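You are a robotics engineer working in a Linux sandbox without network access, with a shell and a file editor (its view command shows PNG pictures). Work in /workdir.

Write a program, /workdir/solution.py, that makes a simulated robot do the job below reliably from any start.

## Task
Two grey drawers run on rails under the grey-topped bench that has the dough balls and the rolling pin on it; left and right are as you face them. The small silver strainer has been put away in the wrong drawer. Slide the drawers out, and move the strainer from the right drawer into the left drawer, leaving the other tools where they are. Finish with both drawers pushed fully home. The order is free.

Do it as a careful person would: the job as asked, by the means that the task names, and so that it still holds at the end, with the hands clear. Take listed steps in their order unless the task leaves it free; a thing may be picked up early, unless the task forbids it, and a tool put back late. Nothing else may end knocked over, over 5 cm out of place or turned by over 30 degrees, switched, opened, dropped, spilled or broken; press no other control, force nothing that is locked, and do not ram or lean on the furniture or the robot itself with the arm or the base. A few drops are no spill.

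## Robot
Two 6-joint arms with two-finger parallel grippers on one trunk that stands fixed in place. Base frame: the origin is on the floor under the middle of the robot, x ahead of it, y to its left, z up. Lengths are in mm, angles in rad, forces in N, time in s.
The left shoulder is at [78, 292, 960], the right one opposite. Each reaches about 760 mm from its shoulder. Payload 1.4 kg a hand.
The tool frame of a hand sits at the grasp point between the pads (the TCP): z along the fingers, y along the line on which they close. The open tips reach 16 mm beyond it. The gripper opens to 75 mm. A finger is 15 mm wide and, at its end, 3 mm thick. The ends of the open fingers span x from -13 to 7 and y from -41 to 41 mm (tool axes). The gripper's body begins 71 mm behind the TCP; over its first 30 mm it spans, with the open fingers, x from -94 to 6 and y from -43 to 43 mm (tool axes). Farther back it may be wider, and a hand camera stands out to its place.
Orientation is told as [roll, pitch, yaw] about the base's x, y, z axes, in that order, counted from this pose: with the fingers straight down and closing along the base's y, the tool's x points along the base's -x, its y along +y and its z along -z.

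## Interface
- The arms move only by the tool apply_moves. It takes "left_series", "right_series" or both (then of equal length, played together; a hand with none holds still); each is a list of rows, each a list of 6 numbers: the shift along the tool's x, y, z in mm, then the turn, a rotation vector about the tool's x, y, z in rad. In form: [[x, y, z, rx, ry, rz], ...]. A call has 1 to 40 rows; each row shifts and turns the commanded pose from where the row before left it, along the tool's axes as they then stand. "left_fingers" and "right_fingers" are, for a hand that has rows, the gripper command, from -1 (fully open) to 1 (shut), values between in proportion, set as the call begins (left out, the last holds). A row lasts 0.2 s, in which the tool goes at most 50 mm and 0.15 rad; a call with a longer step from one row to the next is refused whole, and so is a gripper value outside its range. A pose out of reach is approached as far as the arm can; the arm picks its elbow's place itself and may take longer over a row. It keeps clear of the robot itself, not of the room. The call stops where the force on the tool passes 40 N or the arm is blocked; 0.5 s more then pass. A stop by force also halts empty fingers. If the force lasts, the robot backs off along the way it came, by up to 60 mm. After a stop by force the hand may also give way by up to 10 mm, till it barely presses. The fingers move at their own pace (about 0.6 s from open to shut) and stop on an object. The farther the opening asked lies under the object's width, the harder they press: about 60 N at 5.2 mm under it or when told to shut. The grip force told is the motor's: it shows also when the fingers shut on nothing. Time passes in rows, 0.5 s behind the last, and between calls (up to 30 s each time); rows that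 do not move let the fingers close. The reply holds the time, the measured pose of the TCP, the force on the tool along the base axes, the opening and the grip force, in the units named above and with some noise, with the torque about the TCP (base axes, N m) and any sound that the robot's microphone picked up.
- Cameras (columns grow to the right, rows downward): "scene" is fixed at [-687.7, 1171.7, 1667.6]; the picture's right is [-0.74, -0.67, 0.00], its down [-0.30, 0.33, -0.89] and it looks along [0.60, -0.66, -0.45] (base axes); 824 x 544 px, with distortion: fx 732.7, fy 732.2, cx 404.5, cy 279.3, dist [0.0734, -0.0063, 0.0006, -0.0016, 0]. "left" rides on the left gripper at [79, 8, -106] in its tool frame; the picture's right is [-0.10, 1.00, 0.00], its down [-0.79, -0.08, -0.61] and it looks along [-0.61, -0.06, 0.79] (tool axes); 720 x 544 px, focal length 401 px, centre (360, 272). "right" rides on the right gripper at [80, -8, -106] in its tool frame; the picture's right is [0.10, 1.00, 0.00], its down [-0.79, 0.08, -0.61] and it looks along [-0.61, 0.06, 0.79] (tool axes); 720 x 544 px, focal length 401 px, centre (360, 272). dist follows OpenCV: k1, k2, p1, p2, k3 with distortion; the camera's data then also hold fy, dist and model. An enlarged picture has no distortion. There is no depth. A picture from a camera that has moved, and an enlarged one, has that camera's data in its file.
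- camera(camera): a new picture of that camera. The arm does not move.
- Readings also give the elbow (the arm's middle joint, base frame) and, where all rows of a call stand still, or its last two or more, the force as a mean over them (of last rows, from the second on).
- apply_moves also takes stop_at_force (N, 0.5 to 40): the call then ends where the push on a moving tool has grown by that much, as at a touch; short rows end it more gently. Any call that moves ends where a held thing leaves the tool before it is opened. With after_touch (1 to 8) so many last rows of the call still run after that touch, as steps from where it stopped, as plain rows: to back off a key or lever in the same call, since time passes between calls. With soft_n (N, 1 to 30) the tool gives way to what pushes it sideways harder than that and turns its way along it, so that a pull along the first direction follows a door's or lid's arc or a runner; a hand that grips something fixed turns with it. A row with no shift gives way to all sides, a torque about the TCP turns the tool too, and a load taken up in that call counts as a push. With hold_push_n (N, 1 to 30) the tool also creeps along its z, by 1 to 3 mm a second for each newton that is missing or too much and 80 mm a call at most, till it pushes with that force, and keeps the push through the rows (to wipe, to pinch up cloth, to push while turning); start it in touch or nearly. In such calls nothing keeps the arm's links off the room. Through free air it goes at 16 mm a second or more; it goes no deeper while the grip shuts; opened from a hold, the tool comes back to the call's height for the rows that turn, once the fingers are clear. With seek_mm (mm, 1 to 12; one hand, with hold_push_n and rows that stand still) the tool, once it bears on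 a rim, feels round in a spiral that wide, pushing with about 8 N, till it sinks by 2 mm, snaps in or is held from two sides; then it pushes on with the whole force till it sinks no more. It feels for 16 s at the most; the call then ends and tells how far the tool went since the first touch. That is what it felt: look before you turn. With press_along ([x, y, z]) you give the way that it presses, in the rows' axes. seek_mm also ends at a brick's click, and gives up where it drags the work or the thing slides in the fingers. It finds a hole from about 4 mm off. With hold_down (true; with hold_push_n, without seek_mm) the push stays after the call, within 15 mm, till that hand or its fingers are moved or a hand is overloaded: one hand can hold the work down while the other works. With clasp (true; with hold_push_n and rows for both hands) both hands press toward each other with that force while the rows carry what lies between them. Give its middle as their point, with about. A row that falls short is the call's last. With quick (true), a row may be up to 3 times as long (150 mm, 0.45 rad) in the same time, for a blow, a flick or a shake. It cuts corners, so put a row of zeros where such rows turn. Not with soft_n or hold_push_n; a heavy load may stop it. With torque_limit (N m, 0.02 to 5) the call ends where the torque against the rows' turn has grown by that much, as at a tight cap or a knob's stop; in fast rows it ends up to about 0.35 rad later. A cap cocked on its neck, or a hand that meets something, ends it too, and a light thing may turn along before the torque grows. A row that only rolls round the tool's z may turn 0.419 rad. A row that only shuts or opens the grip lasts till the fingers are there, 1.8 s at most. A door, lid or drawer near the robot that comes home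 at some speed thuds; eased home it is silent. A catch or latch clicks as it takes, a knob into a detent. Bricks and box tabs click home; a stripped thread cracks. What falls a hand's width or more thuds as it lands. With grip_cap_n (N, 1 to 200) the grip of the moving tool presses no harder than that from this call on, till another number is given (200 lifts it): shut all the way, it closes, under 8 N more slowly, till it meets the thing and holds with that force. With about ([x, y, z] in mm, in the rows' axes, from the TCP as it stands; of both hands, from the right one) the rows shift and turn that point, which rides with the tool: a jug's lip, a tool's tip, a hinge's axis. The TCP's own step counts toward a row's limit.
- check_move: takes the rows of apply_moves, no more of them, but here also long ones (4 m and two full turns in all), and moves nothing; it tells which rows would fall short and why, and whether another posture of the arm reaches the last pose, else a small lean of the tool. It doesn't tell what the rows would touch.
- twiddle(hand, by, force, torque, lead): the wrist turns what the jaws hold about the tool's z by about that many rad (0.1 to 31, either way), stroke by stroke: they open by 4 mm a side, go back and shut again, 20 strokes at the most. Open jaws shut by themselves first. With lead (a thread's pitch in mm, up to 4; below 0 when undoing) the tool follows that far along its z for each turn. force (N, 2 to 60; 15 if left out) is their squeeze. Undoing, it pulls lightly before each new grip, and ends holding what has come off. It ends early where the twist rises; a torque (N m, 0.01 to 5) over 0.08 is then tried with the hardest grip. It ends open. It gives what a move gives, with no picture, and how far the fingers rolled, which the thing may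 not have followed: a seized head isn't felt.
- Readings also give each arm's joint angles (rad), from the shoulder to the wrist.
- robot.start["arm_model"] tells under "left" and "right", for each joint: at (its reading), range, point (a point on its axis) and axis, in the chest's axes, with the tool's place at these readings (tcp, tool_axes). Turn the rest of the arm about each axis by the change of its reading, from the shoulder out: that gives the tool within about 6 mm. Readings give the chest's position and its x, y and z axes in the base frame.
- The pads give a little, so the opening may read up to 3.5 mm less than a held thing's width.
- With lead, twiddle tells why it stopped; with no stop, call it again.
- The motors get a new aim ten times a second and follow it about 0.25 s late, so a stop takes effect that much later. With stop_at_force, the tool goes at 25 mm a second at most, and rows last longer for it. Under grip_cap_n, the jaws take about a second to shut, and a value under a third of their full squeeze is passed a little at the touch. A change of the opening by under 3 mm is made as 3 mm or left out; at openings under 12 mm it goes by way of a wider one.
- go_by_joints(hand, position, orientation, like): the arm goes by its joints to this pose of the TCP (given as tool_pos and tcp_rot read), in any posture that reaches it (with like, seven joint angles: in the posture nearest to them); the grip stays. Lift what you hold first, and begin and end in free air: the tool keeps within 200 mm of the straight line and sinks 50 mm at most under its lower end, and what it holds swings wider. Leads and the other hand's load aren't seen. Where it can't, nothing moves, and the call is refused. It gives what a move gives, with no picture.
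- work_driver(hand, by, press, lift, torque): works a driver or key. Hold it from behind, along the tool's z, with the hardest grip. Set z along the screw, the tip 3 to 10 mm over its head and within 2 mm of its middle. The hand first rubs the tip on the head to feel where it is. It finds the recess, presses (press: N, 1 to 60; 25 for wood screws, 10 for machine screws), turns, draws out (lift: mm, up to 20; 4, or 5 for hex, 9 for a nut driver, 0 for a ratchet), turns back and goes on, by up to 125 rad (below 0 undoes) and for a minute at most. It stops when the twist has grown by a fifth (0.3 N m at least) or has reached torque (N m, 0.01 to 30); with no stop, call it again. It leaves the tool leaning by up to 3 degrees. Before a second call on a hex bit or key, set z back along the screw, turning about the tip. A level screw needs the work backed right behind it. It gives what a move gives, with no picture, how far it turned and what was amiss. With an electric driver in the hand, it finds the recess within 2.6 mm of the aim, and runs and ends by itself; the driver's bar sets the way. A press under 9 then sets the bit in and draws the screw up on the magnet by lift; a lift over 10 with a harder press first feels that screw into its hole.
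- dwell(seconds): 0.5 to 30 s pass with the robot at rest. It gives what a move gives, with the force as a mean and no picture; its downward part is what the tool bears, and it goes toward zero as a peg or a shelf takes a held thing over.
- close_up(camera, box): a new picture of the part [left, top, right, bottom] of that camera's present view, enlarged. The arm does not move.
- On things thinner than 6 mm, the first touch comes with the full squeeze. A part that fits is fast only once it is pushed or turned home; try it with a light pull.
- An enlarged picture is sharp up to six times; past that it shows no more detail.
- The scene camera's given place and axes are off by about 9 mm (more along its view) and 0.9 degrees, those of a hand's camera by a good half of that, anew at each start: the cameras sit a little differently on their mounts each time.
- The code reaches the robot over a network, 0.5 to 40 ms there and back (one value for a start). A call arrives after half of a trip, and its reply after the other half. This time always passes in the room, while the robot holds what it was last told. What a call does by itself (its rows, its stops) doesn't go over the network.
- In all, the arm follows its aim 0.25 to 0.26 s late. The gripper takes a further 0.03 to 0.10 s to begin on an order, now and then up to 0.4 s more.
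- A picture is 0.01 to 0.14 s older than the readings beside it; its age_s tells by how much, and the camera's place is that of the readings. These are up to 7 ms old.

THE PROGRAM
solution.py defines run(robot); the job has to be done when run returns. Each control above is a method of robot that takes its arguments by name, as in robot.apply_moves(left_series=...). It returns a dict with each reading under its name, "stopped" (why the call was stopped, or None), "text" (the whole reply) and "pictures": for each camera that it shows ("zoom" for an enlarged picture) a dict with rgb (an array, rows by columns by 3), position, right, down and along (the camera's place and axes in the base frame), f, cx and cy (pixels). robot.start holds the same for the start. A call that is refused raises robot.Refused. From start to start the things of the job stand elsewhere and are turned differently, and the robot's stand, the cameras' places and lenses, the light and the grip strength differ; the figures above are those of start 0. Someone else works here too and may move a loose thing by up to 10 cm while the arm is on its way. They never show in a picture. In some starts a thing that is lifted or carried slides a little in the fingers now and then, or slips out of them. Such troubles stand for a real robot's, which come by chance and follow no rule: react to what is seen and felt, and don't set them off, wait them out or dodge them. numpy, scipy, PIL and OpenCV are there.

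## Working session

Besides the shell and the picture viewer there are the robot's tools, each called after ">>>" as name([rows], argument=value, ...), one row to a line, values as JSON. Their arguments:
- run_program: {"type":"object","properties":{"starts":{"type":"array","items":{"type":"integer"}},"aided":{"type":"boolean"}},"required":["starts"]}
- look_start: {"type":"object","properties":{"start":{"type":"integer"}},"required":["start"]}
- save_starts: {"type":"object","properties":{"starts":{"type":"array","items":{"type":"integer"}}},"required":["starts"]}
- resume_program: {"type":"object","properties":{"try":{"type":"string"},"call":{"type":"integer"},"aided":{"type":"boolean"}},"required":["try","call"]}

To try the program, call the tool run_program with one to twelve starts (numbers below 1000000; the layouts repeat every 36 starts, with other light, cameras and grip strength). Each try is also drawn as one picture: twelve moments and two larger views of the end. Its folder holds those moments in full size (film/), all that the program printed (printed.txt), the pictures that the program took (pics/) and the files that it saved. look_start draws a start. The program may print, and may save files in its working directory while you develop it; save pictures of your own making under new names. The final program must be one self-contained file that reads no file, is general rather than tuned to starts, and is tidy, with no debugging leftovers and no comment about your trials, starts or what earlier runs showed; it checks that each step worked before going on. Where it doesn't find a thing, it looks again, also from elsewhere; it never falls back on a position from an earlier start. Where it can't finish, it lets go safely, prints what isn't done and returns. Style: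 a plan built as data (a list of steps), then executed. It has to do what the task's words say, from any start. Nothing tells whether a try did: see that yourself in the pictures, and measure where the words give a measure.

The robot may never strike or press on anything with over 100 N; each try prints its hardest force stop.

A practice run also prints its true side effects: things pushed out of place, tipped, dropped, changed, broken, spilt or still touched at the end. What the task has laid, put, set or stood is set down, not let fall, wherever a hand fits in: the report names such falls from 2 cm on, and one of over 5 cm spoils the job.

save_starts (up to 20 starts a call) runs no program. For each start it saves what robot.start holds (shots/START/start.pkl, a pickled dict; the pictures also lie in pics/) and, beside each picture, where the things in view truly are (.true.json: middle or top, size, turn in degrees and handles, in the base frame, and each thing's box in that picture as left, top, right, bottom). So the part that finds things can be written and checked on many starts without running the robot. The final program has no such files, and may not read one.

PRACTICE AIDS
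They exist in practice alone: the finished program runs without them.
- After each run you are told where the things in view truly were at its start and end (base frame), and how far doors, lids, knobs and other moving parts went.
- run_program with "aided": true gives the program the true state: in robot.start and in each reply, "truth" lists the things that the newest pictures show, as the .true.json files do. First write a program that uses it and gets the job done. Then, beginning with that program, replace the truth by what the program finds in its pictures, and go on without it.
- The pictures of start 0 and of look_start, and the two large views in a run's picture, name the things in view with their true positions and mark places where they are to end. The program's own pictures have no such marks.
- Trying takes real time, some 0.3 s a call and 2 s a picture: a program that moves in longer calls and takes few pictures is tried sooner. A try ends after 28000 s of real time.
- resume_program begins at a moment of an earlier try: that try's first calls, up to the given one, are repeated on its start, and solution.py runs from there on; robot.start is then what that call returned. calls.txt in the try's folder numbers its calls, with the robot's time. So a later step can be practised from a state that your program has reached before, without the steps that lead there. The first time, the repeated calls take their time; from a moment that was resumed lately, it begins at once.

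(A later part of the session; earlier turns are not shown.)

View /workdir/runs/002_start1/pics/000_scene.png

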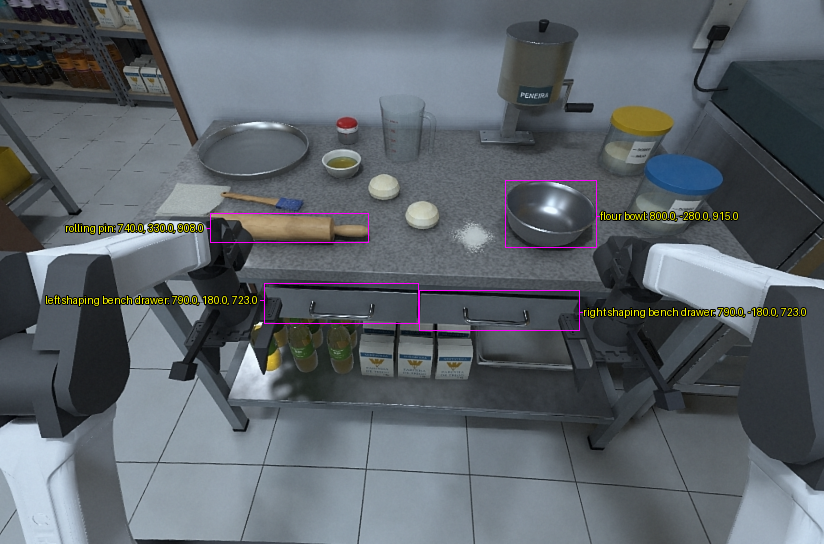

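```bash
cd /workdir; python3 -c "
import pickle, json, numpy as np
np.set_printoptions(suppress=True, precision=2, linewidth=200)
for s in range(36):
    d=pickle.load(open(f'shots/{s}/start.pkl','rb'))
    th={}
    for c in ['scene','left','right']:
        for t in json.load(open(f'shots/{s}/pics/000_{c}.true.json'))['things']: th[t['name']]=t
    p=d['pictures']['scene']
    print(s, 'L',d['left_tool_pos'],d['left_tcp_rot'],'R',d['right_tool_pos'],d['right_tcp_rot'],'chest',d['chest position'], d.get('head pan, tilt'))
    print('    cam',p['position'],p['along'],p['f'],p['rgb'].shape,p.get('dist'),p.get('model'), list(d['pictures']), d['pictures']['left']['f'], d['pictures']['left']['rgb'].shape)
    for n,t in th.items():
        print('      ',n,t.get('centre'),t.get('handles'),t.get('axis'),t.get('now'),t.get('shut_open'),t.get('yaw'),t.get('size'))
"
python3 -c "
from PIL import Image
for k in range(3):
    W=Image.new('RGB',(4*412,3*272))
    for i in range(12):
        s=k*12+i
        im=Image.open(f'/workdir/shots/{s}/pics/000_scene.png').resize((412,272))
        W.paste(im,((i%4)*412,(i//4)*272))
    W.save(f'/workdir/pics/sheet{k}.png')
"
```

```text
0 L [278.4, 182.4, 1019.8] [-0.009, 0.002, -0.003] R [279.8, -443.0, 985.2] [-0.012, 0.004, -0.005] chest [0.1, 0.0, 960.0] None
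    cam [-687.7 1171.7 1667.6] [ 0.6  -0.66 -0.45] 732.7 (544, 824, 3) [ 0.07 -0.01  0.   -0.    0.  ] radial ['scene', 'right', 'left'] 401.3 (544, 720, 3)
       right shaping bench drawer [740.0, -130.0, 723.0] [[572.0, -130.0, 749.0]] [-1.0, 0.0, 0.0] 0.0 [0.0, 320.0] None None
       left shaping bench drawer [740.0, 230.0, 723.0] [[572.0, 230.0, 749.0]] [-1.0, 0.0, 0.0] 0.0 [0.0, 320.0] None None
1 L [399.1, 300.1, 885.6] [-0.007, -0.009, -0.002] R [397.9, -302.8, 884.3] [-0.007, -0.003, 0.0] chest [-0.1, -0.1, 959.9] [0.044, 0.801]
    cam [  43.4    3.9 1498.7] [ 0.7   0.03 -0.72] 405.8 (544, 824, 3) [ 0.07 -0.01  0.   -0.    0.  ] radial ['scene', 'right', 'left'] 401.3 (544, 720, 3)
       right shaping bench drawer [790.0, -180.0, 723.0] [[622.0, -180.0, 749.0]] [-1.0, 0.0, 0.0] 0.0 [0.0, 320.0] None None
       left shaping bench drawer [790.0, 180.0, 723.0] [[622.0, 180.0, 749.0]] [-1.0, 0.0, 0.0] 0.0 [0.0, 320.0] None None
       tea strainer [841.0, -180.0, 720.0] [[881.0, -179.0, 710.0]] None None None -178.0 [184.0, 65.0, 47.0]
       rolling pin [740.0, 330.0, 908.0] [[740.0, 500.0, 908.0], [740.0, 160.0, 908.0]] None None None -90.0 [420.0, 55.0, 55.0]
       flour bowl [800.0, -280.0, 915.0] None None None None -180.0 [190.0, 185.0, 71.0]
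2 L [397.5, 302.8, 885.9] [0.009, -0.003, 0.0] R [393.7, -302.6, 884.6] [-0.005, 0.012, 0.0] chest [-0.1, -0.2, 960.0] None
    cam [1114.2 -991.1 1216.9] [-0.48  0.86 -0.19] 732.7 (544, 824, 3) [ 0.07 -0.01  0.   -0.    0.  ] radial ['scene', 'right', 'left'] 401.3 (544, 720, 3)
       right shaping bench drawer [827.0, 360.0, 723.0] [[709.0, 242.0, 749.0]] [-0.71, -0.71, 0.0] 0.0 [0.0, 320.0] None None
       left shaping bench drawer [573.0, 615.0, 723.0] [[454.0, 496.0, 749.0]] [-0.71, -0.71, 0.0] 0.0 [0.0, 320.0] None None
       dough ball [721.0, 509.0, 899.0] None None None None None None
       rolling pin [431.0, 686.0, 908.0] [[311.0, 806.0, 908.0], [552.0, 566.0, 908.0]] None None None -45.0 [420.0, 55.0, 55.0]
3 L [327.0, 220.0, 987.3] [-0.009, -0.002, 0.0] R [280.4, -437.1, 985.5] [-0.01, 0.0, -0.002] chest [0.0, -0.1, 959.7] [0.251, 1.028]
    cam [  26.2   18.5 1479.9] [ 0.5   0.13 -0.86] 397.4 (544, 824, 3) [ 0.07 -0.01  0.   -0.    0.  ] radial ['scene', 'right', 'left'] 401.3 (544, 720, 3)
       right shaping bench drawer [740.0, -130.0, 723.0] [[572.0, -130.0, 749.0]] [-1.0, 0.0, 0.0] 0.0 [0.0, 320.0] None None
       left shaping bench drawer [740.0, 230.0, 723.0] [[572.0, 230.0, 749.0]] [-1.0, 0.0, 0.0] 0.0 [0.0, 320.0] None None
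       rolling pin [690.0, 380.0, 908.0] [[690.0, 550.0, 908.0], [690.0, 210.0, 908.0]] None None None -90.0 [420.0, 55.0, 55.0]
4 L [396.7, 300.1, 885.1] [-0.009, 0.0, -0.002] R [396.6, -300.0, 884.4] [-0.009, 0.002, 0.007] chest [0.0, -0.1, 960.0] None
    cam [-219.9 1195.4 1300.2] [ 0.41 -0.87 -0.28] 732.7 (544, 824, 3) [ 0.07 -0.01  0.   -0.    0.  ] radial ['scene', 'right', 'left'] 401.3 (544, 720, 3)
       right shaping bench drawer [690.0, -130.0, 723.0] [[522.0, -130.0, 749.0]] [-1.0, 0.0, 0.0] 0.0 [0.0, 320.0] None None
       left shaping bench drawer [690.0, 230.0, 723.0] [[522.0, 230.0, 749.0]] [-1.0, 0.0, 0.0] 0.0 [0.0, 320.0] None None
       rolling pin [640.0, 380.0, 908.0] [[640.0, 550.0, 908.0], [640.0, 210.0, 908.0]] None None None -90.0 [420.0, 55.0, 55.0]
       flour bowl [700.0, -230.0, 915.0] None None None None -180.0 [190.0, 185.0, 71.0]
       pastry brush [770.0, 450.0, 886.0] [[777.0, 488.0, 885.0]] None None None -100.0 [206.0, 36.0, 11.0]
       dough in a tub [750.0, -500.0, 907.0] None None None None 180.0 [112.0, 107.0, 46.0]
       dough tub [750.0, -500.0, 944.0] None None None None -90.0 [134.0, 131.0, 127.0]
       dough ball [720.0, 50.0, 899.0] None None None None None None
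       dough tub lid [750.0, -500.0, 1003.0] None None None None -90.0 [141.0, 141.0, 14.0]
       whisk [772.0, 230.0, 723.0] [[852.0, 231.0, 710.0]] None None None 179.0 [289.0, 56.0, 53.0]
5 L [399.4, 302.7, 886.4] [0.008, -0.01, -0.002] R [397.0, -299.5, 884.6] [-0.007, 0.0, 0.008] chest [0.1, 0.1, 959.9] None
    cam [  59.8   23.5 2247.9] [ 0.28 -0.01 -0.96] 732.7 (544, 824, 3) [ 0.07 -0.01  0.   -0.    0.  ] radial ['scene', 'right', 'left'] 401.3 (544, 720, 3)
       right shaping bench drawer [790.0, -80.0, 723.0] [[622.0, -80.0, 749.0]] [-1.0, 0.0, 0.0] 0.0 [0.0, 320.0] None None
       left shaping bench drawer [790.0, 280.0, 723.0] [[622.0, 280.0, 749.0]] [-1.0, 0.0, 0.0] 0.0 [0.0, 320.0] None None
       rolling pin [740.0, 430.0, 908.0] [[740.0, 600.0, 908.0], [740.0, 260.0, 908.0]] None None None -90.0 [420.0, 55.0, 55.0]
       flour bowl [800.0, -180.0, 915.0] None None None None -180.0 [190.0, 185.0, 71.0]
6 L [398.3, 298.0, 885.8] [-0.005, -0.005, -0.007] R [397.8, -300.2, 884.4] [-0.005, -0.004, 0.009] chest [-0.1, 0.1, 960.0] None
    cam [ 567.8  217.  1960.7] [-0.19 -0.2  -0.96] 732.7 (544, 824, 3) [ 0.07 -0.01  0.   -0.    0.  ] radial ['scene', 'right', 'left'] 401.3 (544, 720, 3)
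       right shaping bench drawer [740.0, -180.0, 723.0] [[572.0, -180.0, 749.0]] [-1.0, 0.0, 0.0] 0.0 [0.0, 320.0] None None
       left shaping bench drawer [740.0, 180.0, 723.0] [[572.0, 180.0, 749.0]] [-1.0, 0.0, 0.0] 0.0 [0.0, 320.0] None None
       rolling pin [690.0, 330.0, 908.0] [[690.0, 500.0, 908.0], [690.0, 160.0, 908.0]] None None None -90.0 [420.0, 55.0, 55.0]
       flour bowl [750.0, -280.0, 915.0] None None None None -180.0 [190.0, 185.0, 71.0]
7 L [396.8, 300.6, 884.6] [-0.007, 0.0, -0.002] R [393.8, -299.7, 883.9] [-0.009, 0.012, 0.009] chest [0.1, 0.1, 959.9] None
    cam [  113.  -1201.2  2148.9] [ 0.17  0.71 -0.68] 732.7 (544, 824, 3) [ 0.07 -0.01  0.   -0.    0.  ] radial ['scene', 'right', 'left'] 401.3 (544, 720, 3)
       right shaping bench drawer [790.0, -130.0, 723.0] [[622.0, -130.0, 749.0]] [-1.0, 0.0, 0.0] 0.0 [0.0, 320.0] None None
       left shaping bench drawer [790.0, 230.0, 723.0] [[622.0, 230.0, 749.0]] [-1.0, 0.0, 0.0] 0.0 [0.0, 320.0] None None
       tea strainer [890.0, -82.0, 720.0] [[930.0, -86.0, 710.0]] None None None 174.0 [184.0, 65.0, 47.0]
       left shaping bench drawer inside None None None None None -90.0 [320.0, 360.0]
       rolling pin [740.0, 380.0, 908.0] [[740.0, 550.0, 908.0], [740.0, 210.0, 908.0]] None None None -90.0 [420.0, 55.0, 55.0]
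       flour bowl [800.0, -230.0, 915.0] None None None None -180.0 [190.0, 185.0, 71.0]
8 L [329.0, 219.1, 987.9] [-0.011, -0.009, 0.0] R [276.9, -442.7, 1028.0] [-0.01, 0.002, -0.004] chest [0.0, -0.1, 960.0] None
    cam [-706.4 1217.5 1449.5] [ 0.63 -0.71 -0.32] 732.7 (544, 824, 3) [ 0.07 -0.01  0.   -0.    0.  ] radial ['scene', 'right', 'left'] 401.3 (544, 720, 3)
       right shaping bench drawer [790.0, -130.0, 723.0] [[622.0, -130.0, 749.0]] [-1.0, 0.0, 0.0] 0.0 [0.0, 320.0] None None
       left shaping bench drawer [790.0, 230.0, 723.0] [[622.0, 230.0, 749.0]] [-1.0, 0.0, 0.0] 0.0 [0.0, 320.0] None None
       rolling pin [740.0, 380.0, 908.0] [[740.0, 550.0, 908.0], [740.0, 210.0, 908.0]] None None None -90.0 [420.0, 55.0, 55.0]
9 L [397.9, 299.4, 884.9] [0.007, -0.005, -0.011] R [396.3, -302.9, 884.3] [-0.005, 0.003, 0.0] chest [0.0, -0.0, 960.0] None
    cam [ 260.5  771.9 2058.8] [ 0.12 -0.54 -0.83] 732.7 (544, 824, 3) [ 0.07 -0.01  0.   -0.    0.  ] radial ['scene', 'right', 'left'] 401.3 (544, 720, 3)
       right shaping bench drawer [790.0, -180.0, 723.0] [[622.0, -180.0, 749.0]] [-1.0, 0.0, 0.0] 0.0 [0.0, 320.0] None None
       left shaping bench drawer [790.0, 180.0, 723.0] [[622.0, 180.0, 749.0]] [-1.0, 0.0, 0.0] 0.0 [0.0, 320.0] None None
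       tea strainer [914.0, -180.0, 720.0] [[954.0, -179.0, 710.0]] None None None -178.0 [184.0, 65.0, 47.0]
       rolling pin [740.0, 330.0, 908.0] [[740.0, 500.0, 908.0], [740.0, 160.0, 908.0]] None None None -90.0 [420.0, 55.0, 55.0]
       flour bowl [800.0, -280.0, 915.0] None None None None -180.0 [190.0, 185.0, 71.0]
10 L [397.8, 301.6, 885.4] [-0.005, -0.004, 0.0] R [397.4, -300.6, 884.5] [0.007, -0.002, 0.0] chest [-0.1, 0.1, 960.1] [-0.283, 0.843]
    cam [  37.6  -24.4 1495. ] [ 0.64 -0.19 -0.75] 353.0 (544, 824, 3) [ 0.07 -0.01  0.   -0.    0.  ] radial ['scene', 'right', 'left'] 401.3 (544, 720, 3)
       right shaping bench drawer [790.0, -180.0, 723.0] [[622.0, -180.0, 749.0]] [-1.0, 0.0, 0.0] 0.0 [0.0, 320.0] None None
       left shaping bench drawer [790.0, 180.0, 723.0] [[622.0, 180.0, 749.0]] [-1.0, 0.0, 0.0] 0.0 [0.0, 320.0] None None
       rolling pin [740.0, 330.0, 908.0] [[740.0, 500.0, 908.0], [740.0, 160.0, 908.0]] None None None -90.0 [420.0, 55.0, 55.0]
       flour bowl [800.0, -280.0, 915.0] None None None None -180.0 [190.0, 185.0, 71.0]
11 L [397.7, 300.4, 885.0] [0.007, -0.002, -0.009] R [397.1, -299.9, 884.5] [-0.007, 0.0, 0.011] chest [0.0, 0.0, 960.1] [0.38, 0.981]
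    cam [  26.4   28.9 1483.4] [ 0.52  0.21 -0.83] 330.7 (544, 824, 3) [ 0.07 -0.01  0.   -0.    0.  ] radial ['scene', 'right', 'left'] 401.3 (544, 720, 3)
       right shaping bench drawer [790.0, -180.0, 723.0] [[622.0, -180.0, 749.0]] [-1.0, 0.0, 0.0] 0.0 [0.0, 320.0] None None
       left shaping bench drawer [790.0, 180.0, 723.0] [[622.0, 180.0, 749.0]] [-1.0, 0.0, 0.0] 0.0 [0.0, 320.0] None None
       tea strainer [908.0, -180.0, 720.0] [[948.0, -179.0, 710.0]] None None None -178.0 [184.0, 65.0, 47.0]
       rolling pin [740.0, 330.0, 908.0] [[740.0, 500.0, 908.0], [740.0, 160.0, 908.0]] None None None -90.0 [420.0, 55.0, 55.0]
       flour bowl [800.0, -280.0, 915.0] None None None None -180.0 [190.0, 185.0, 71.0]
12 L [397.1, 300.7, 885.4] [-0.007, -0.002, 0.002] R [397.9, -303.0, 884.4] [-0.007, -0.003, 0.0] chest [0.1, 0.1, 960.0] None
    cam [ 198.5 -171.  1934.9] [ 0.12  0.27 -0.96] 617.9 (544, 824, 3) [ 0.07 -0.01  0.   -0.    0.  ] radial ['scene', 'right', 'left'] 401.3 (544, 720, 3)
       right shaping bench drawer [690.0, -80.0, 723.0] [[522.0, -80.0, 749.0]] [-1.0, 0.0, 0.0] 0.0 [0.0, 320.0] None None
       left shaping bench drawer [690.0, 280.0, 723.0] [[522.0, 280.0, 749.0]] [-1.0, 0.0, 0.0] 0.0 [0.0, 320.0] None None
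       rolling pin [640.0, 430.0, 908.0] [[640.0, 600.0, 908.0], [640.0, 260.0, 908.0]] None None None -90.0 [420.0, 55.0, 55.0]
       flour bowl [700.0, -180.0, 915.0] None None None None -180.0 [190.0, 185.0, 71.0]
       dough ball [830.0, 200.0, 899.0] None None None None None None
       dough in a tub [750.0, -450.0, 907.0] None None None None 180.0 [112.0, 107.0, 46.0]
       dough tub [750.0, -450.0, 944.0] None None None None -90.0 [134.0, 131.0, 127.0]
       dough tub lid [750.0, -450.0, 1003.0] None None None None -90.0 [141.0, 141.0, 14.0]
       pastry brush [770.0, 500.0, 886.0] [[777.0, 538.0, 885.0]] None None None -100.0 [206.0, 36.0, 11.0]
       wooden spatula [772.0, 380.0, 702.0] [[833.0, 382.0, 702.0]] None None None -178.0 [297.0, 57.0, 11.0]
       flour scoop [772.0, 180.0, 717.0] [[707.0, 180.0, 721.0]] None None None 179.0 [219.0, 75.0, 41.0]
13 L [396.7, 300.8, 885.1] [-0.009, 0.001, 0.0] R [397.5, -299.7, 884.6] [-0.007, -0.002, 0.009] chest [0.1, -0.0, 960.1] None
    cam [ 535.  -623.1 1757. ] [-0.12  0.6  -0.79] 732.7 (544, 824, 3) [ 0.07 -0.01  0.   -0.    0.  ] radial ['scene', 'right', 'left'] 401.3 (544, 720, 3)
       right shaping bench drawer [740.0, -180.0, 723.0] [[572.0, -180.0, 749.0]] [-1.0, 0.0, 0.0] 0.0 [0.0, 320.0] None None
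       left shaping bench drawer [740.0, 180.0, 723.0] [[572.0, 180.0, 749.0]] [-1.0, 0.0, 0.0] 0.0 [0.0, 320.0] None None
       rolling pin [690.0, 330.0, 908.0] [[690.0, 500.0, 908.0], [690.0, 160.0, 908.0]] None None None -90.0 [420.0, 55.0, 55.0]
       flour bowl [750.0, -280.0, 915.0] None None None None -180.0 [190.0, 185.0, 71.0]
       pastry brush [820.0, 400.0, 886.0] [[827.0, 438.0, 885.0]] None None None -100.0 [206.0, 36.0, 11.0]
14 L [397.7, 302.6, 885.5] [0.005, -0.004, -0.002] R [397.3, -300.8, 884.7] [0.005, -0.002, 0.002] chest [0.0, -0.0, 960.1] [-0.054, 1.121]
    cam [  21.1   -3.6 1473.3] [ 0.43 -0.02 -0.9 ] 335.5 (544, 824, 3) [ 0.07 -0.01  0.   -0.    0.  ] radial ['scene', 'right', 'left'] 401.3 (544, 720, 3)
       right shaping bench drawer [690.0, -130.0, 723.0] [[522.0, -130.0, 749.0]] [-1.0, 0.0, 0.0] 0.0 [0.0, 320.0] None None
       left shaping bench drawer [690.0, 230.0, 723.0] [[522.0, 230.0, 749.0]] [-1.0, 0.0, 0.0] 0.0 [0.0, 320.0] None None
       tea strainer [745.0, -130.0, 720.0] [[785.0, -129.0, 710.0]] None None None -178.0 [184.0, 65.0, 47.0]
       rolling pin [640.0, 380.0, 908.0] [[640.0, 550.0, 908.0], [640.0, 210.0, 908.0]] None None None -90.0 [420.0, 55.0, 55.0]
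       flour bowl [700.0, -230.0, 915.0] None None None None -180.0 [190.0, 185.0, 71.0]
       pastry brush [770.0, 450.0, 886.0] [[777.0, 488.0, 885.0]] None None None -100.0 [206.0, 36.0, 11.0]
       dough in a tub [750.0, -500.0, 907.0] None None None None 180.0 [112.0, 107.0, 46.0]
       dough tub [750.0, -500.0, 944.0] None None None None -90.0 [134.0, 131.0, 127.0]
       dough ball [720.0, 50.0, 899.0] None None None None None None
       wooden spatula [772.0, 330.0, 702.0] [[833.0, 332.0, 702.0]] None None None -178.0 [297.0, 57.0, 11.0]
       dough tub lid [750.0, -500.0, 1003.0] None None None None -90.0 [141.0, 141.0, 14.0]
       whisk [772.0, 230.0, 723.0] [[852.0, 231.0, 710.0]] None None None 179.0 [289.0, 56.0, 53.0]
15 L [393.2, 300.2, 889.5] [0.005, 0.018, -0.008] R [399.6, -300.2, 884.9] [-0.005, -0.009, 0.007] chest [0.0, -0.1, 960.0] [0.246, 0.963]
    cam [  30.8   19.3 1484.9] [ 0.55  0.14 -0.82] 405.9 (544, 824, 3) [ 0.07 -0.01  0.   -0.    0.  ] radial ['scene', 'right', 'left'] 401.3 (544, 720, 3)
       right shaping bench drawer [790.0, -80.0, 723.0] [[622.0, -80.0, 749.0]] [-1.0, 0.0, 0.0] 0.0 [0.0, 320.0] None None
       left shaping bench drawer [790.0, 280.0, 723.0] [[622.0, 280.0, 749.0]] [-1.0, 0.0, 0.0] 0.0 [0.0, 320.0] None None
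       left shaping bench drawer inside None None None None None -90.0 [320.0, 360.0]
       rolling pin [740.0, 430.0, 908.0] [[740.0, 600.0, 908.0], [740.0, 260.0, 908.0]] None None None -90.0 [420.0, 55.0, 55.0]
       flour bowl [800.0, -180.0, 915.0] None None None None -180.0 [190.0, 185.0, 71.0]
16 L [396.4, 299.0, 885.8] [-0.007, 0.002, -0.005] R [393.8, -300.1, 884.0] [-0.009, 0.014, 0.01] chest [0.2, 0.0, 960.0] [0.084, 1.143]
    cam [  19.1    5.4 1471.8] [ 0.41  0.03 -0.91] 354.7 (544, 824, 3) [ 0.07 -0.01  0.   -0.    0.  ] radial ['scene', 'right', 'left'] 401.3 (544, 720, 3)
       right shaping bench drawer [690.0, -130.0, 723.0] [[522.0, -130.0, 749.0]] [-1.0, 0.0, 0.0] 0.0 [0.0, 320.0] None None
       left shaping bench drawer [690.0, 230.0, 723.0] [[522.0, 230.0, 749.0]] [-1.0, 0.0, 0.0] 0.0 [0.0, 320.0] None None
       rolling pin [640.0, 380.0, 908.0] [[640.0, 550.0, 908.0], [640.0, 210.0, 908.0]] None None None -90.0 [420.0, 55.0, 55.0]
< truncated lines 126-153 >
... 55.0]
       flour bowl [800.0, -280.0, 915.0] None None None None -180.0 [190.0, 185.0, 71.0]
20 L [312.7, 114.9, 988.2] [-0.011, -0.002, -0.003] R [285.6, -171.5, 986.9] [0.003, 0.002, -0.001] chest [-0.2, 0.1, 960.0] None
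    cam [ 636.7  713.1 1673.4] [-0.21 -0.66 -0.72] 732.7 (544, 824, 3) [ 0.07 -0.01  0.   -0.    0.  ] radial ['scene', 'right', 'left'] 401.3 (544, 720, 3)
       right shaping bench drawer [840.0, -230.0, 723.0] [[672.0, -230.0, 749.0]] [-1.0, 0.0, 0.0] 0.0 [0.0, 320.0] None None
       left shaping bench drawer [840.0, 130.0, 723.0] [[672.0, 130.0, 749.0]] [-1.0, 0.0, 0.0] 0.0 [0.0, 320.0] None None
21 L [396.7, 300.6, 884.9] [-0.007, 0.0, 0.001] R [398.1, -300.6, 883.9] [0.007, -0.003, 0.0] chest [-0.0, 0.0, 959.9] [-0.267, 1.08]
    cam [  21.9  -18.6 1476. ] [ 0.45 -0.12 -0.88] 314.4 (544, 824, 3) [ 0.07 -0.01  0.   -0.    0.  ] radial ['scene', 'right', 'left'] 401.3 (544, 720, 3)
       right shaping bench drawer [790.0, -130.0, 723.0] [[622.0, -130.0, 749.0]] [-1.0, 0.0, 0.0] 0.0 [0.0, 320.0] None None
       left shaping bench drawer [790.0, 230.0, 723.0] [[622.0, 230.0, 749.0]] [-1.0, 0.0, 0.0] 0.0 [0.0, 320.0] None None
       left shaping bench drawer inside None None None None None -90.0 [320.0, 360.0]
       rolling pin [740.0, 380.0, 908.0] [[740.0, 550.0, 908.0], [740.0, 210.0, 908.0]] None None None -90.0 [420.0, 55.0, 55.0]
       flour bowl [800.0, -230.0, 915.0] None None None None -180.0 [190.0, 185.0, 71.0]
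22 L [398.4, 298.1, 884.2] [-0.003, -0.007, -0.01] R [394.3, -299.7, 884.3] [-0.007, 0.012, 0.011] chest [0.0, -0.0, 960.1] [-0.021, 1.108]
    cam [  22.2   -1.4 1474.1] [ 0.45 -0.01 -0.9 ] 369.5 (544, 824, 3) [ 0.07 -0.01  0.   -0.    0.  ] radial ['scene', 'right', 'left'] 401.3 (544, 720, 3)
       right shaping bench drawer [740.0, -130.0, 723.0] [[572.0, -130.0, 749.0]] [-1.0, 0.0, 0.0] 0.0 [0.0, 320.0] None None
       left shaping bench drawer [740.0, 230.0, 723.0] [[572.0, 230.0, 749.0]] [-1.0, 0.0, 0.0] 0.0 [0.0, 320.0] None None
       tea strainer [822.0, -101.0, 720.0] [[862.0, -100.0, 710.0]] None None None -178.0 [184.0, 65.0, 47.0]
       rolling pin [690.0, 380.0, 908.0] [[690.0, 550.0, 908.0], [690.0, 210.0, 908.0]] None None None -90.0 [420.0, 55.0, 55.0]
       flour bowl [750.0, -230.0, 915.0] None None None None -180.0 [190.0, 185.0, 71.0]
       pastry brush [820.0, 450.0, 886.0] [[827.0, 488.0, 885.0]] None None None -100.0 [206.0, 36.0, 11.0]
       dough ball [770.0, 50.0, 899.0] None None None None None None
23 L [399.9, 297.5, 885.9] [-0.005, -0.012, -0.009] R [397.7, -302.2, 884.5] [-0.006, -0.002, 0.0] chest [0.1, -0.0, 960.0] [0.063, 1.045]
    cam [  27.1    4.6 1478.7] [ 0.5   0.03 -0.86] 376.1 (544, 824, 3) [ 0.07 -0.01  0.   -0.    0.  ] radial ['scene', 'right', 'left'] 401.3 (544, 720, 3)
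       right shaping bench drawer [690.0, -80.0, 723.0] [[522.0, -80.0, 749.0]] [-1.0, 0.0, 0.0] 0.0 [0.0, 320.0] None None
       left shaping bench drawer [690.0, 280.0, 723.0] [[522.0, 280.0, 749.0]] [-1.0, 0.0, 0.0] 0.0 [0.0, 320.0] None None
       rolling pin [640.0, 430.0, 908.0] [[640.0, 600.0, 908.0], [640.0, 260.0, 908.0]] None None None -90.0 [420.0, 55.0, 55.0]
       flour bowl [700.0, -180.0, 915.0] None None None None -180.0 [190.0, 185.0, 71.0]
       dough ball [830.0, 200.0, 899.0] None None None None None None
       dough in a tub [750.0, -450.0, 907.0] None None None None 180.0 [112.0, 107.0, 46.0]
       dough tub [750.0, -450.0, 944.0] None None None None -90.0 [134.0, 131.0, 127.0]
       dough tub lid [750.0, -450.0, 1003.0] None None None None -90.0 [141.0, 141.0, 14.0]
       wooden spatula [772.0, 380.0, 702.0] [[833.0, 382.0, 702.0]] None None None -178.0 [297.0, 57.0, 11.0]
24 L [397.1, 301.7, 884.8] [0.007, 0.0, -0.002] R [397.6, -302.7, 884.6] [-0.005, -0.002, 0.0] chest [-0.0, 0.1, 960.0] None
    cam [ 626.  -163.2 1961.6] [-0.23  0.17 -0.96] 732.7 (544, 824, 3) [ 0.07 -0.01  0.   -0.    0.  ] radial ['scene', 'right', 'left'] 401.3 (544, 720, 3)
       right shaping bench drawer [740.0, -180.0, 723.0] [[572.0, -180.0, 749.0]] [-1.0, 0.0, 0.0] 0.0 [0.0, 320.0] None None
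       left shaping bench drawer [740.0, 180.0, 723.0] [[572.0, 180.0, 749.0]] [-1.0, 0.0, 0.0] 0.0 [0.0, 320.0] None None
       tea strainer [822.0, -161.0, 720.0] [[862.0, -160.0, 710.0]] None None None -178.0 [184.0, 65.0, 47.0]
       rolling pin [690.0, 330.0, 908.0] [[690.0, 500.0, 908.0], [690.0, 160.0, 908.0]] None None None -90.0 [420.0, 55.0, 55.0]
       pastry brush [820.0, 400.0, 886.0] [[827.0, 438.0, 885.0]] None None None -100.0 [206.0, 36.0, 11.0]
25 L [297.1, 151.0, 987.8] [-0.01, -0.003, -0.003] R [302.2, -138.2, 1018.2] [0.007, 0.004, 0.002] chest [0.1, 0.0, 959.9] None
    cam [-179.8 2195.8 1292.2] [ 0.33 -0.93 -0.17] 732.7 (544, 824, 3) [ 0.07 -0.01  0.   -0.    0.  ] radial ['scene', 'right', 'left'] 401.3 (544, 720, 3)
       right shaping bench drawer [790.0, -180.0, 723.0] [[622.0, -180.0, 749.0]] [-1.0, 0.0, 0.0] 0.0 [0.0, 320.0] None None
       left shaping bench drawer [790.0, 180.0, 723.0] [[622.0, 180.0, 749.0]] [-1.0, 0.0, 0.0] 0.0 [0.0, 320.0] None None
26 L [397.6, 303.1, 885.5] [0.007, -0.004, -0.002] R [397.9, -300.9, 884.8] [0.007, -0.003, 0.0] chest [0.1, -0.1, 960.0] [0.25, 1.019]
    cam [  26.7   18.5 1480.5] [ 0.51  0.13 -0.85] 374.0 (544, 824, 3) [ 0.07 -0.01  0.   -0.    0.  ] radial ['scene', 'right', 'left'] 401.3 (544, 720, 3)
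       right shaping bench drawer [690.0, -130.0, 723.0] [[522.0, -130.0, 749.0]] [-1.0, 0.0, 0.0] 0.0 [0.0, 320.0] None None
       left shaping bench drawer [690.0, 230.0, 723.0] [[522.0, 230.0, 749.0]] [-1.0, 0.0, 0.0] 0.0 [0.0, 320.0] None None
       tea strainer [747.0, -130.0, 720.0] [[787.0, -129.0, 710.0]] None None None -178.0 [184.0, 65.0, 47.0]
       rolling pin [640.0, 380.0, 908.0] [[640.0, 550.0, 908.0], [640.0, 210.0, 908.0]] None None None -90.0 [420.0, 55.0, 55.0]
       flour bowl [700.0, -230.0, 915.0] None None None None -180.0 [190.0, 185.0, 71.0]
       potato masher [747.0, -230.0, 726.0] [[823.0, -227.0, 710.0]] None None None -178.0 [257.0, 90.0, 60.0]
       pastry brush [770.0, 450.0, 886.0] [[777.0, 488.0, 885.0]] None None None -100.0 [206.0, 36.0, 11.0]
       dough in a tub [750.0, -500.0, 907.0] None None None None 180.0 [112.0, 107.0, 46.0]
       dough tub [750.0, -500.0, 944.0] None None None None -90.0 [134.0, 131.0, 127.0]
       wooden spatula [772.0, 330.0, 702.0] [[833.0, 332.0, 702.0]] None None None -178.0 [297.0, 57.0, 11.0]
       dough ball [720.0, 50.0, 899.0] None None None None None None
       dough tub lid [750.0, -500.0, 1003.0] None None None None -90.0 [141.0, 141.0, 14.0]
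       whisk [772.0, 230.0, 723.0] [[852.0, 231.0, 710.0]] None None None 179.0 [289.0, 56.0, 53.0]
27 L [399.4, 299.0, 885.3] [-0.009, -0.01, -0.005] R [399.0, -299.8, 884.9] [-0.007, -0.009, 0.009] chest [-0.1, 0.1, 960.1] [-0.063, 1.073]
    cam [  24.9   -4.5 1476.7] [ 0.48 -0.03 -0.88] 388.2 (544, 824, 3) [ 0.07 -0.01  0.   -0.    0.  ] radial ['scene', 'right', 'left'] 401.3 (544, 720, 3)
       right shaping bench drawer [690.0, -130.0, 723.0] [[522.0, -130.0, 749.0]] [-1.0, 0.0, 0.0] 0.0 [0.0, 320.0] None None
       left shaping bench drawer [690.0, 230.0, 723.0] [[522.0, 230.0, 749.0]] [-1.0, 0.0, 0.0] 0.0 [0.0, 320.0] None None
       tea strainer [749.0, -130.0, 720.0] [[789.0, -129.0, 710.0]] None None None -178.0 [184.0, 65.0, 47.0]
       rolling pin [640.0, 380.0, 908.0] [[640.0, 550.0, 908.0], [640.0, 210.0, 908.0]] None None None -90.0 [420.0, 55.0, 55.0]
       flour bowl [700.0, -230.0, 915.0] None None None None -180.0 [190.0, 185.0, 71.0]
       potato masher [749.0, -230.0, 726.0] [[825.0, -227.0, 710.0]] None None None -178.0 [257.0, 90.0, 60.0]
       pastry brush [770.0, 450.0, 886.0] [[777.0, 488.0, 885.0]] None None None -100.0 [206.0, 36.0, 11.0]
       dough in a tub [750.0, -500.0, 907.0] None None None None 180.0 [112.0, 107.0, 46.0]
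       dough tub [750.0, -500.0, 944.0] None None None None -90.0 [134.0, 131.0, 127.0]
       dough ball [720.0, 50.0, 899.0] None None None None None None
       wooden spatula [772.0, 330.0, 702.0] [[833.0, 332.0, 702.0]] None None None -178.0 [297.0, 57.0, 11.0]
       dough tub lid [750.0, -500.0, 1003.0] None None None None -90.0 [141.0, 141.0, 14.0]
       whisk [772.0, 230.0, 723.0] [[852.0, 231.0, 710.0]] None None None 179.0 [289.0, 56.0, 53.0]
28 L [393.0, 297.3, 889.1] [-0.007, 0.018, -0.009] R [398.0, -299.5, 884.5] [-0.007, -0.004, 0.01] chest [-0.0, -0.0, 959.9] None
    cam [ 169.   623.6 1707.4] [ 0.27 -0.57 -0.77] 732.7 (544, 824, 3) [ 0.07 -0.01  0.   -0.    0.  ] radial ['scene', 'right', 'left'] 401.3 (544, 720, 3)
       right shaping bench drawer [790.0, -130.0, 723.0] [[622.0, -130.0, 749.0]] [-1.0, 0.0, 0.0] 0.0 [0.0, 320.0] None None
       left shaping bench drawer [790.0, 230.0, 723.0] [[622.0, 230.0, 749.0]] [-1.0, 0.0, 0.0] 0.0 [0.0, 320.0] None None
       tea strainer [872.0, -88.0, 720.0] [[912.0, -87.0, 710.0]] None None None -178.0 [184.0, 65.0, 47.0]
       rolling pin [740.0, 380.0, 908.0] [[740.0, 550.0, 908.0], [740.0, 210.0, 908.0]] None None None -90.0 [420.0, 55.0, 55.0]
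       flour bowl [800.0, -230.0, 915.0] None None None None -180.0 [190.0, 185.0, 71.0]
29 L [397.4, 300.4, 884.7] [0.005, -0.002, -0.007] R [396.8, -302.7, 884.6] [-0.007, 0.001, 0.002] chest [0.0, 0.0, 959.9] [-0.103, 0.787]
    cam [  45.2   -9.5 1498.3] [ 0.7  -0.07 -0.71] 312.4 (544, 824, 3) [ 0.07 -0.01  0.   -0.    0.  ] radial ['scene', 'right', 'left'] 401.3 (544, 720, 3)
       right shaping bench drawer [790.0, -130.0, 723.0] [[622.0, -130.0, 749.0]] [-1.0, 0.0, 0.0] 0.0 [0.0, 320.0] None None
       left shaping bench drawer [790.0, 230.0, 723.0] [[622.0, 230.0, 749.0]] [-1.0, 0.0, 0.0] 0.0 [0.0, 320.0] None None
       tea strainer [900.0, -130.0, 720.0] [[940.0, -129.0, 710.0]] None None None -178.0 [184.0, 65.0, 47.0]
       rolling pin [740.0, 380.0, 908.0] [[740.0, 550.0, 908.0], [740.0, 210.0, 908.0]] None None None -90.0 [420.0, 55.0, 55.0]
       flour bowl [800.0, -230.0, 915.0] None None None None -180.0 [190.0, 185.0, 71.0]
30 L [398.0, 300.3, 885.6] [-0.009, -0.005, 0.0] R [399.3, -299.6, 884.6] [-0.005, -0.009, 0.011] chest [0.2, 0.1, 959.9] None
    cam [ 209.6   81.2 1935.5] [ 0.17 -0.07 -0.98] 620.5 (544, 824, 3) [ 0.07 -0.01  0.   -0.    0.  ] radial ['scene', 'right', 'left'] 401.3 (544, 720, 3)
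       right shaping bench drawer [740.0, -130.0, 723.0] [[572.0, -130.0, 749.0]] [-1.0, 0.0, 0.0] 0.0 [0.0, 320.0] None None
       left shaping bench drawer [740.0, 230.0, 723.0] [[572.0, 230.0, 749.0]] [-1.0, 0.0, 0.0] 0.0 [0.0, 320.0] None None
       tea strainer [816.0, -87.0, 720.0] [[856.0, -82.0, 710.0]] None None None -173.0 [184.0, 65.0, 47.0]
       rolling pin [690.0, 380.0, 908.0] [[690.0, 550.0, 908.0], [690.0, 210.0, 908.0]] None None None -90.0 [420.0, 55.0, 55.0]
       flour bowl [750.0, -230.0, 915.0] None None None None -180.0 [190.0, 185.0, 71.0]
       pastry brush [820.0, 450.0, 886.0] [[827.0, 488.0, 885.0]] None None None -100.0 [206.0, 36.0, 11.0]
       dough in a tub [800.0, -500.0, 907.0] None None None None 180.0 [112.0, 107.0, 46.0]
       dough ball [770.0, 50.0, 899.0] None None None None None None
31 L [310.1, 120.9, 987.7] [-0.01, 0.0, -0.003] R [262.2, -461.0, 1021.1] [-0.015, -0.001, -0.002] chest [0.0, 0.0, 959.7] None
    cam [ 630.9  744.3 1661.8] [-0.25 -0.65 -0.72] 732.7 (544, 824, 3) [ 0.07 -0.01  0.   -0.    0.  ] radial ['scene', 'right', 'left'] 401.3 (544, 720, 3)
       right shaping bench drawer [790.0, -180.0, 723.0] [[622.0, -180.0, 749.0]] [-1.0, 0.0, 0.0] 0.0 [0.0, 320.0] None None
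       left shaping bench drawer [790.0, 180.0, 723.0] [[622.0, 180.0, 749.0]] [-1.0, 0.0, 0.0] 0.0 [0.0, 320.0] None None
32 L [294.3, 156.9, 987.5] [-0.003, 0.0, -0.002] R [264.4, -457.1, 985.2] [-0.011, 0.0, -0.002] chest [0.1, 0.1, 959.9] [-0.314, 1.098]
    cam [  19.7  -21.4 1474.9] [ 0.43 -0.14 -0.89] 400.9 (544, 824, 3) [ 0.07 -0.01  0.   -0.    0.  ] radial ['scene', 'right', 'left'] 401.3 (544, 720, 3)
       right shaping bench drawer [790.0, -180.0, 723.0] [[622.0, -180.0, 749.0]] [-1.0, 0.0, 0.0] 0.0 [0.0, 320.0] None None
       left shaping bench drawer [790.0, 180.0, 723.0] [[622.0, 180.0, 749.0]] [-1.0, 0.0, 0.0] 0.0 [0.0, 320.0] None None
33 L [261.6, 82.7, 987.3] [0.002, -0.005, 0.0] R [282.8, -177.5, 1012.4] [0.007, -0.002, -0.002] chest [0.0, -0.1, 960.0] None
    cam [ -99.8 1136.7 1283.6] [ 0.42 -0.86 -0.28] 732.7 (544, 824, 3) [ 0.07 -0.01  0.   -0.    0.  ] radial ['scene', 'right', 'left'] 401.3 (544, 720, 3)
       right shaping bench drawer [840.0, -230.0, 723.0] [[672.0, -230.0, 749.0]] [-1.0, 0.0, 0.0] 0.0 [0.0, 320.0] None None
       left shaping bench drawer [840.0, 130.0, 723.0] [[672.0, 130.0, 749.0]] [-1.0, 0.0, 0.0] 0.0 [0.0, 320.0] None None
34 L [307.6, 125.2, 988.0] [-0.008, 0.002, -0.005] R [263.1, -461.1, 1020.9] [-0.012, 0.0, 0.0] chest [-0.0, -0.1, 960.1] None
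    cam [ 582.6  681.5 1725.9] [-0.2  -0.6  -0.78] 732.7 (544, 824, 3) [ 0.07 -0.01  0.   -0.    0.  ] radial ['scene', 'right', 'left'] 401.3 (544, 720, 3)
       right shaping bench drawer [790.0, -180.0, 723.0] [[622.0, -180.0, 749.0]] [-1.0, 0.0, 0.0] 0.0 [0.0, 320.0] None None
       left shaping bench drawer [790.0, 180.0, 723.0] [[622.0, 180.0, 749.0]] [-1.0, 0.0, 0.0] 0.0 [0.0, 320.0] None None
35 L [393.6, 299.8, 891.1] [0.009, 0.012, -0.009] R [397.3, -297.4, 884.6] [0.007, -0.003, 0.01] chest [-0.0, -0.2, 959.9] [-0.12, 1.131]
    cam [  19.9   -8.1 1472.7] [ 0.42 -0.05 -0.9 ] 351.8 (544, 824, 3) [ 0.07 -0.01  0.   -0.    0.  ] radial ['scene', 'right', 'left'] 401.3 (544, 720, 3)
       right shaping bench drawer [690.0, -80.0, 723.0] [[522.0, -80.0, 749.0]] [-1.0, 0.0, 0.0] 0.0 [0.0, 320.0] None None
       left shaping bench drawer [690.0, 280.0, 723.0] [[522.0, 280.0, 749.0]] [-1.0, 0.0, 0.0] 0.0 [0.0, 320.0] None None
       rolling pin [640.0, 430.0, 908.0] [[640.0, 600.0, 908.0], [640.0, 260.0, 908.0]] None None None -90.0 [420.0, 55.0, 55.0]
       flour bowl [700.0, -180.0, 915.0] None None None None -180.0 [190.0, 185.0, 71.0]
       dough ball [830.0, 200.0, 899.0] None None None None None None
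       dough in a tub [750.0, -450.0, 907.0] None None None None 180.0 [112.0, 107.0, 46.0]
       dough tub [750.0, -450.0, 944.0] None None None None -90.0 [134.0, 131.0, 127.0]
       dough tub lid [750.0, -450.0, 1003.0] None None None None -90.0 [141.0, 141.0, 14.0]
       pastry brush [770.0, 500.0, 886.0] [[777.0, 538.0, 885.0]] None None None -100.0 [206.0, 36.0, 11.0]
       potato masher [772.0, -133.0, 726.0] [[848.0, -130.0, 710.0]] None None None -178.0 [257.0, 90.0, 60.0]
       flour scoop [772.0, 180.0, 717.0] [[707.0, 180.0, 721.0]] None None None 179.0 [219.0, 75.0, 41.0]
       whisk [772.0, 280.0, 723.0] [[852.0, 281.0, 710.0]] None None None 179.0 [289.0, 56.0, 53.0]
```

```bash
cd /workdir; python3 -c "
import pickle, json, numpy as np
np.set_printoptions(suppress=True, precision=2, linewidth=200)
for s in range(36):
    d=pickle.load(open(f'shots/{s}/start.pkl','rb'))
    th={}
    for c in ['scene','left','right']:
        for t in json.load(open(f'shots/{s}/pics/000_{c}.true.json'))['things']: th[t['name']]=t
    r=th['right shaping bench drawer']; st=th.get('tea strainer')
    rel=None
    if st: rel=(np.array(st['centre'])-r['centre'], st['yaw'])
    print(s, r['handles'][0], r['axis'], r['now'], rel, 'head' if 'head pan, tilt' in d else '', np.round(d['left_tool_pos']))
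"
```

```text
0 [572.0, -130.0, 749.0] [-1.0, 0.0, 0.0] 0.0 None  [ 278.  182. 1020.]
1 [622.0, -180.0, 749.0] [-1.0, 0.0, 0.0] 0.0 (array([51.,  0., -3.]), -178.0) head [399. 300. 886.]
2 [709.0, 242.0, 749.0] [-0.71, -0.71, 0.0] 0.0 None  [398. 303. 886.]
3 [572.0, -130.0, 749.0] [-1.0, 0.0, 0.0] 0.0 None head [327. 220. 987.]
4 [522.0, -130.0, 749.0] [-1.0, 0.0, 0.0] 0.0 None  [397. 300. 885.]
5 [622.0, -80.0, 749.0] [-1.0, 0.0, 0.0] 0.0 None  [399. 303. 886.]
6 [572.0, -180.0, 749.0] [-1.0, 0.0, 0.0] 0.0 None  [398. 298. 886.]
7 [622.0, -130.0, 749.0] [-1.0, 0.0, 0.0] 0.0 (array([100.,  48.,  -3.]), 174.0)  [397. 301. 885.]
8 [622.0, -130.0, 749.0] [-1.0, 0.0, 0.0] 0.0 None  [329. 219. 988.]
9 [622.0, -180.0, 749.0] [-1.0, 0.0, 0.0] 0.0 (array([124.,   0.,  -3.]), -178.0)  [398. 299. 885.]
10 [622.0, -180.0, 749.0] [-1.0, 0.0, 0.0] 0.0 None head [398. 302. 885.]
11 [622.0, -180.0, 749.0] [-1.0, 0.0, 0.0] 0.0 (array([118.,   0.,  -3.]), -178.0) head [398. 300. 885.]
12 [522.0, -80.0, 749.0] [-1.0, 0.0, 0.0] 0.0 None  [397. 301. 885.]
13 [572.0, -180.0, 749.0] [-1.0, 0.0, 0.0] 0.0 None  [397. 301. 885.]
14 [522.0, -130.0, 749.0] [-1.0, 0.0, 0.0] 0.0 (array([55.,  0., -3.]), -178.0) head [398. 303. 886.]
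15 [622.0, -80.0, 749.0] [-1.0, 0.0, 0.0] 0.0 None head [393. 300. 890.]
16 [522.0, -130.0, 749.0] [-1.0, 0.0, 0.0] 0.0 None head [396. 299. 886.]
17 [572.0, -180.0, 749.0] [-1.0, 0.0, 0.0] 0.0 (array([60.,  0., -3.]), -178.0)  [399. 299. 885.]
18 [672.0, -230.0, 749.0] [-1.0, 0.0, 0.0] 0.0 (array([47.,  5., -3.]), 5.0) head [394. 297. 889.]
19 [622.0, -180.0, 749.0] [-1.0, 0.0, 0.0] 0.0 (array([54.,  0., -3.]), -178.0)  [396. 301. 891.]
20 [672.0, -230.0, 749.0] [-1.0, 0.0, 0.0] 0.0 None  [313. 115. 988.]
21 [622.0, -130.0, 749.0] [-1.0, 0.0, 0.0] 0.0 None head [397. 301. 885.]
22 [572.0, -130.0, 749.0] [-1.0, 0.0, 0.0] 0.0 (array([82., 29., -3.]), -178.0) head [398. 298. 884.]
23 [522.0, -80.0, 749.0] [-1.0, 0.0, 0.0] 0.0 None head [400. 298. 886.]
24 [572.0, -180.0, 749.0] [-1.0, 0.0, 0.0] 0.0 (array([82., 19., -3.]), -178.0)  [397. 302. 885.]
25 [622.0, -180.0, 749.0] [-1.0, 0.0, 0.0] 0.0 None  [297. 151. 988.]
26 [522.0, -130.0, 749.0] [-1.0, 0.0, 0.0] 0.0 (array([57.,  0., -3.]), -178.0) head [398. 303. 886.]
27 [522.0, -130.0, 749.0] [-1.0, 0.0, 0.0] 0.0 (array([59.,  0., -3.]), -178.0) head [399. 299. 885.]
28 [622.0, -130.0, 749.0] [-1.0, 0.0, 0.0] 0.0 (array([82., 42., -3.]), -178.0)  [393. 297. 889.]
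29 [622.0, -130.0, 749.0] [-1.0, 0.0, 0.0] 0.0 (array([110.,   0.,  -3.]), -178.0) head [397. 300. 885.]
30 [572.0, -130.0, 749.0] [-1.0, 0.0, 0.0] 0.0 (array([76., 43., -3.]), -173.0)  [398. 300. 886.]
31 [622.0, -180.0, 749.0] [-1.0, 0.0, 0.0] 0.0 None  [310. 121. 988.]
32 [622.0, -180.0, 749.0] [-1.0, 0.0, 0.0] 0.0 None head [294. 157. 988.]
33 [672.0, -230.0, 749.0] [-1.0, 0.0, 0.0] 0.0 None  [262.  83. 987.]
34 [622.0, -180.0, 749.0] [-1.0, 0.0, 0.0] 0.0 None  [308. 125. 988.]
35 [522.0, -80.0, 749.0] [-1.0, 0.0, 0.0] 0.0 None head [394. 300. 891.]
```

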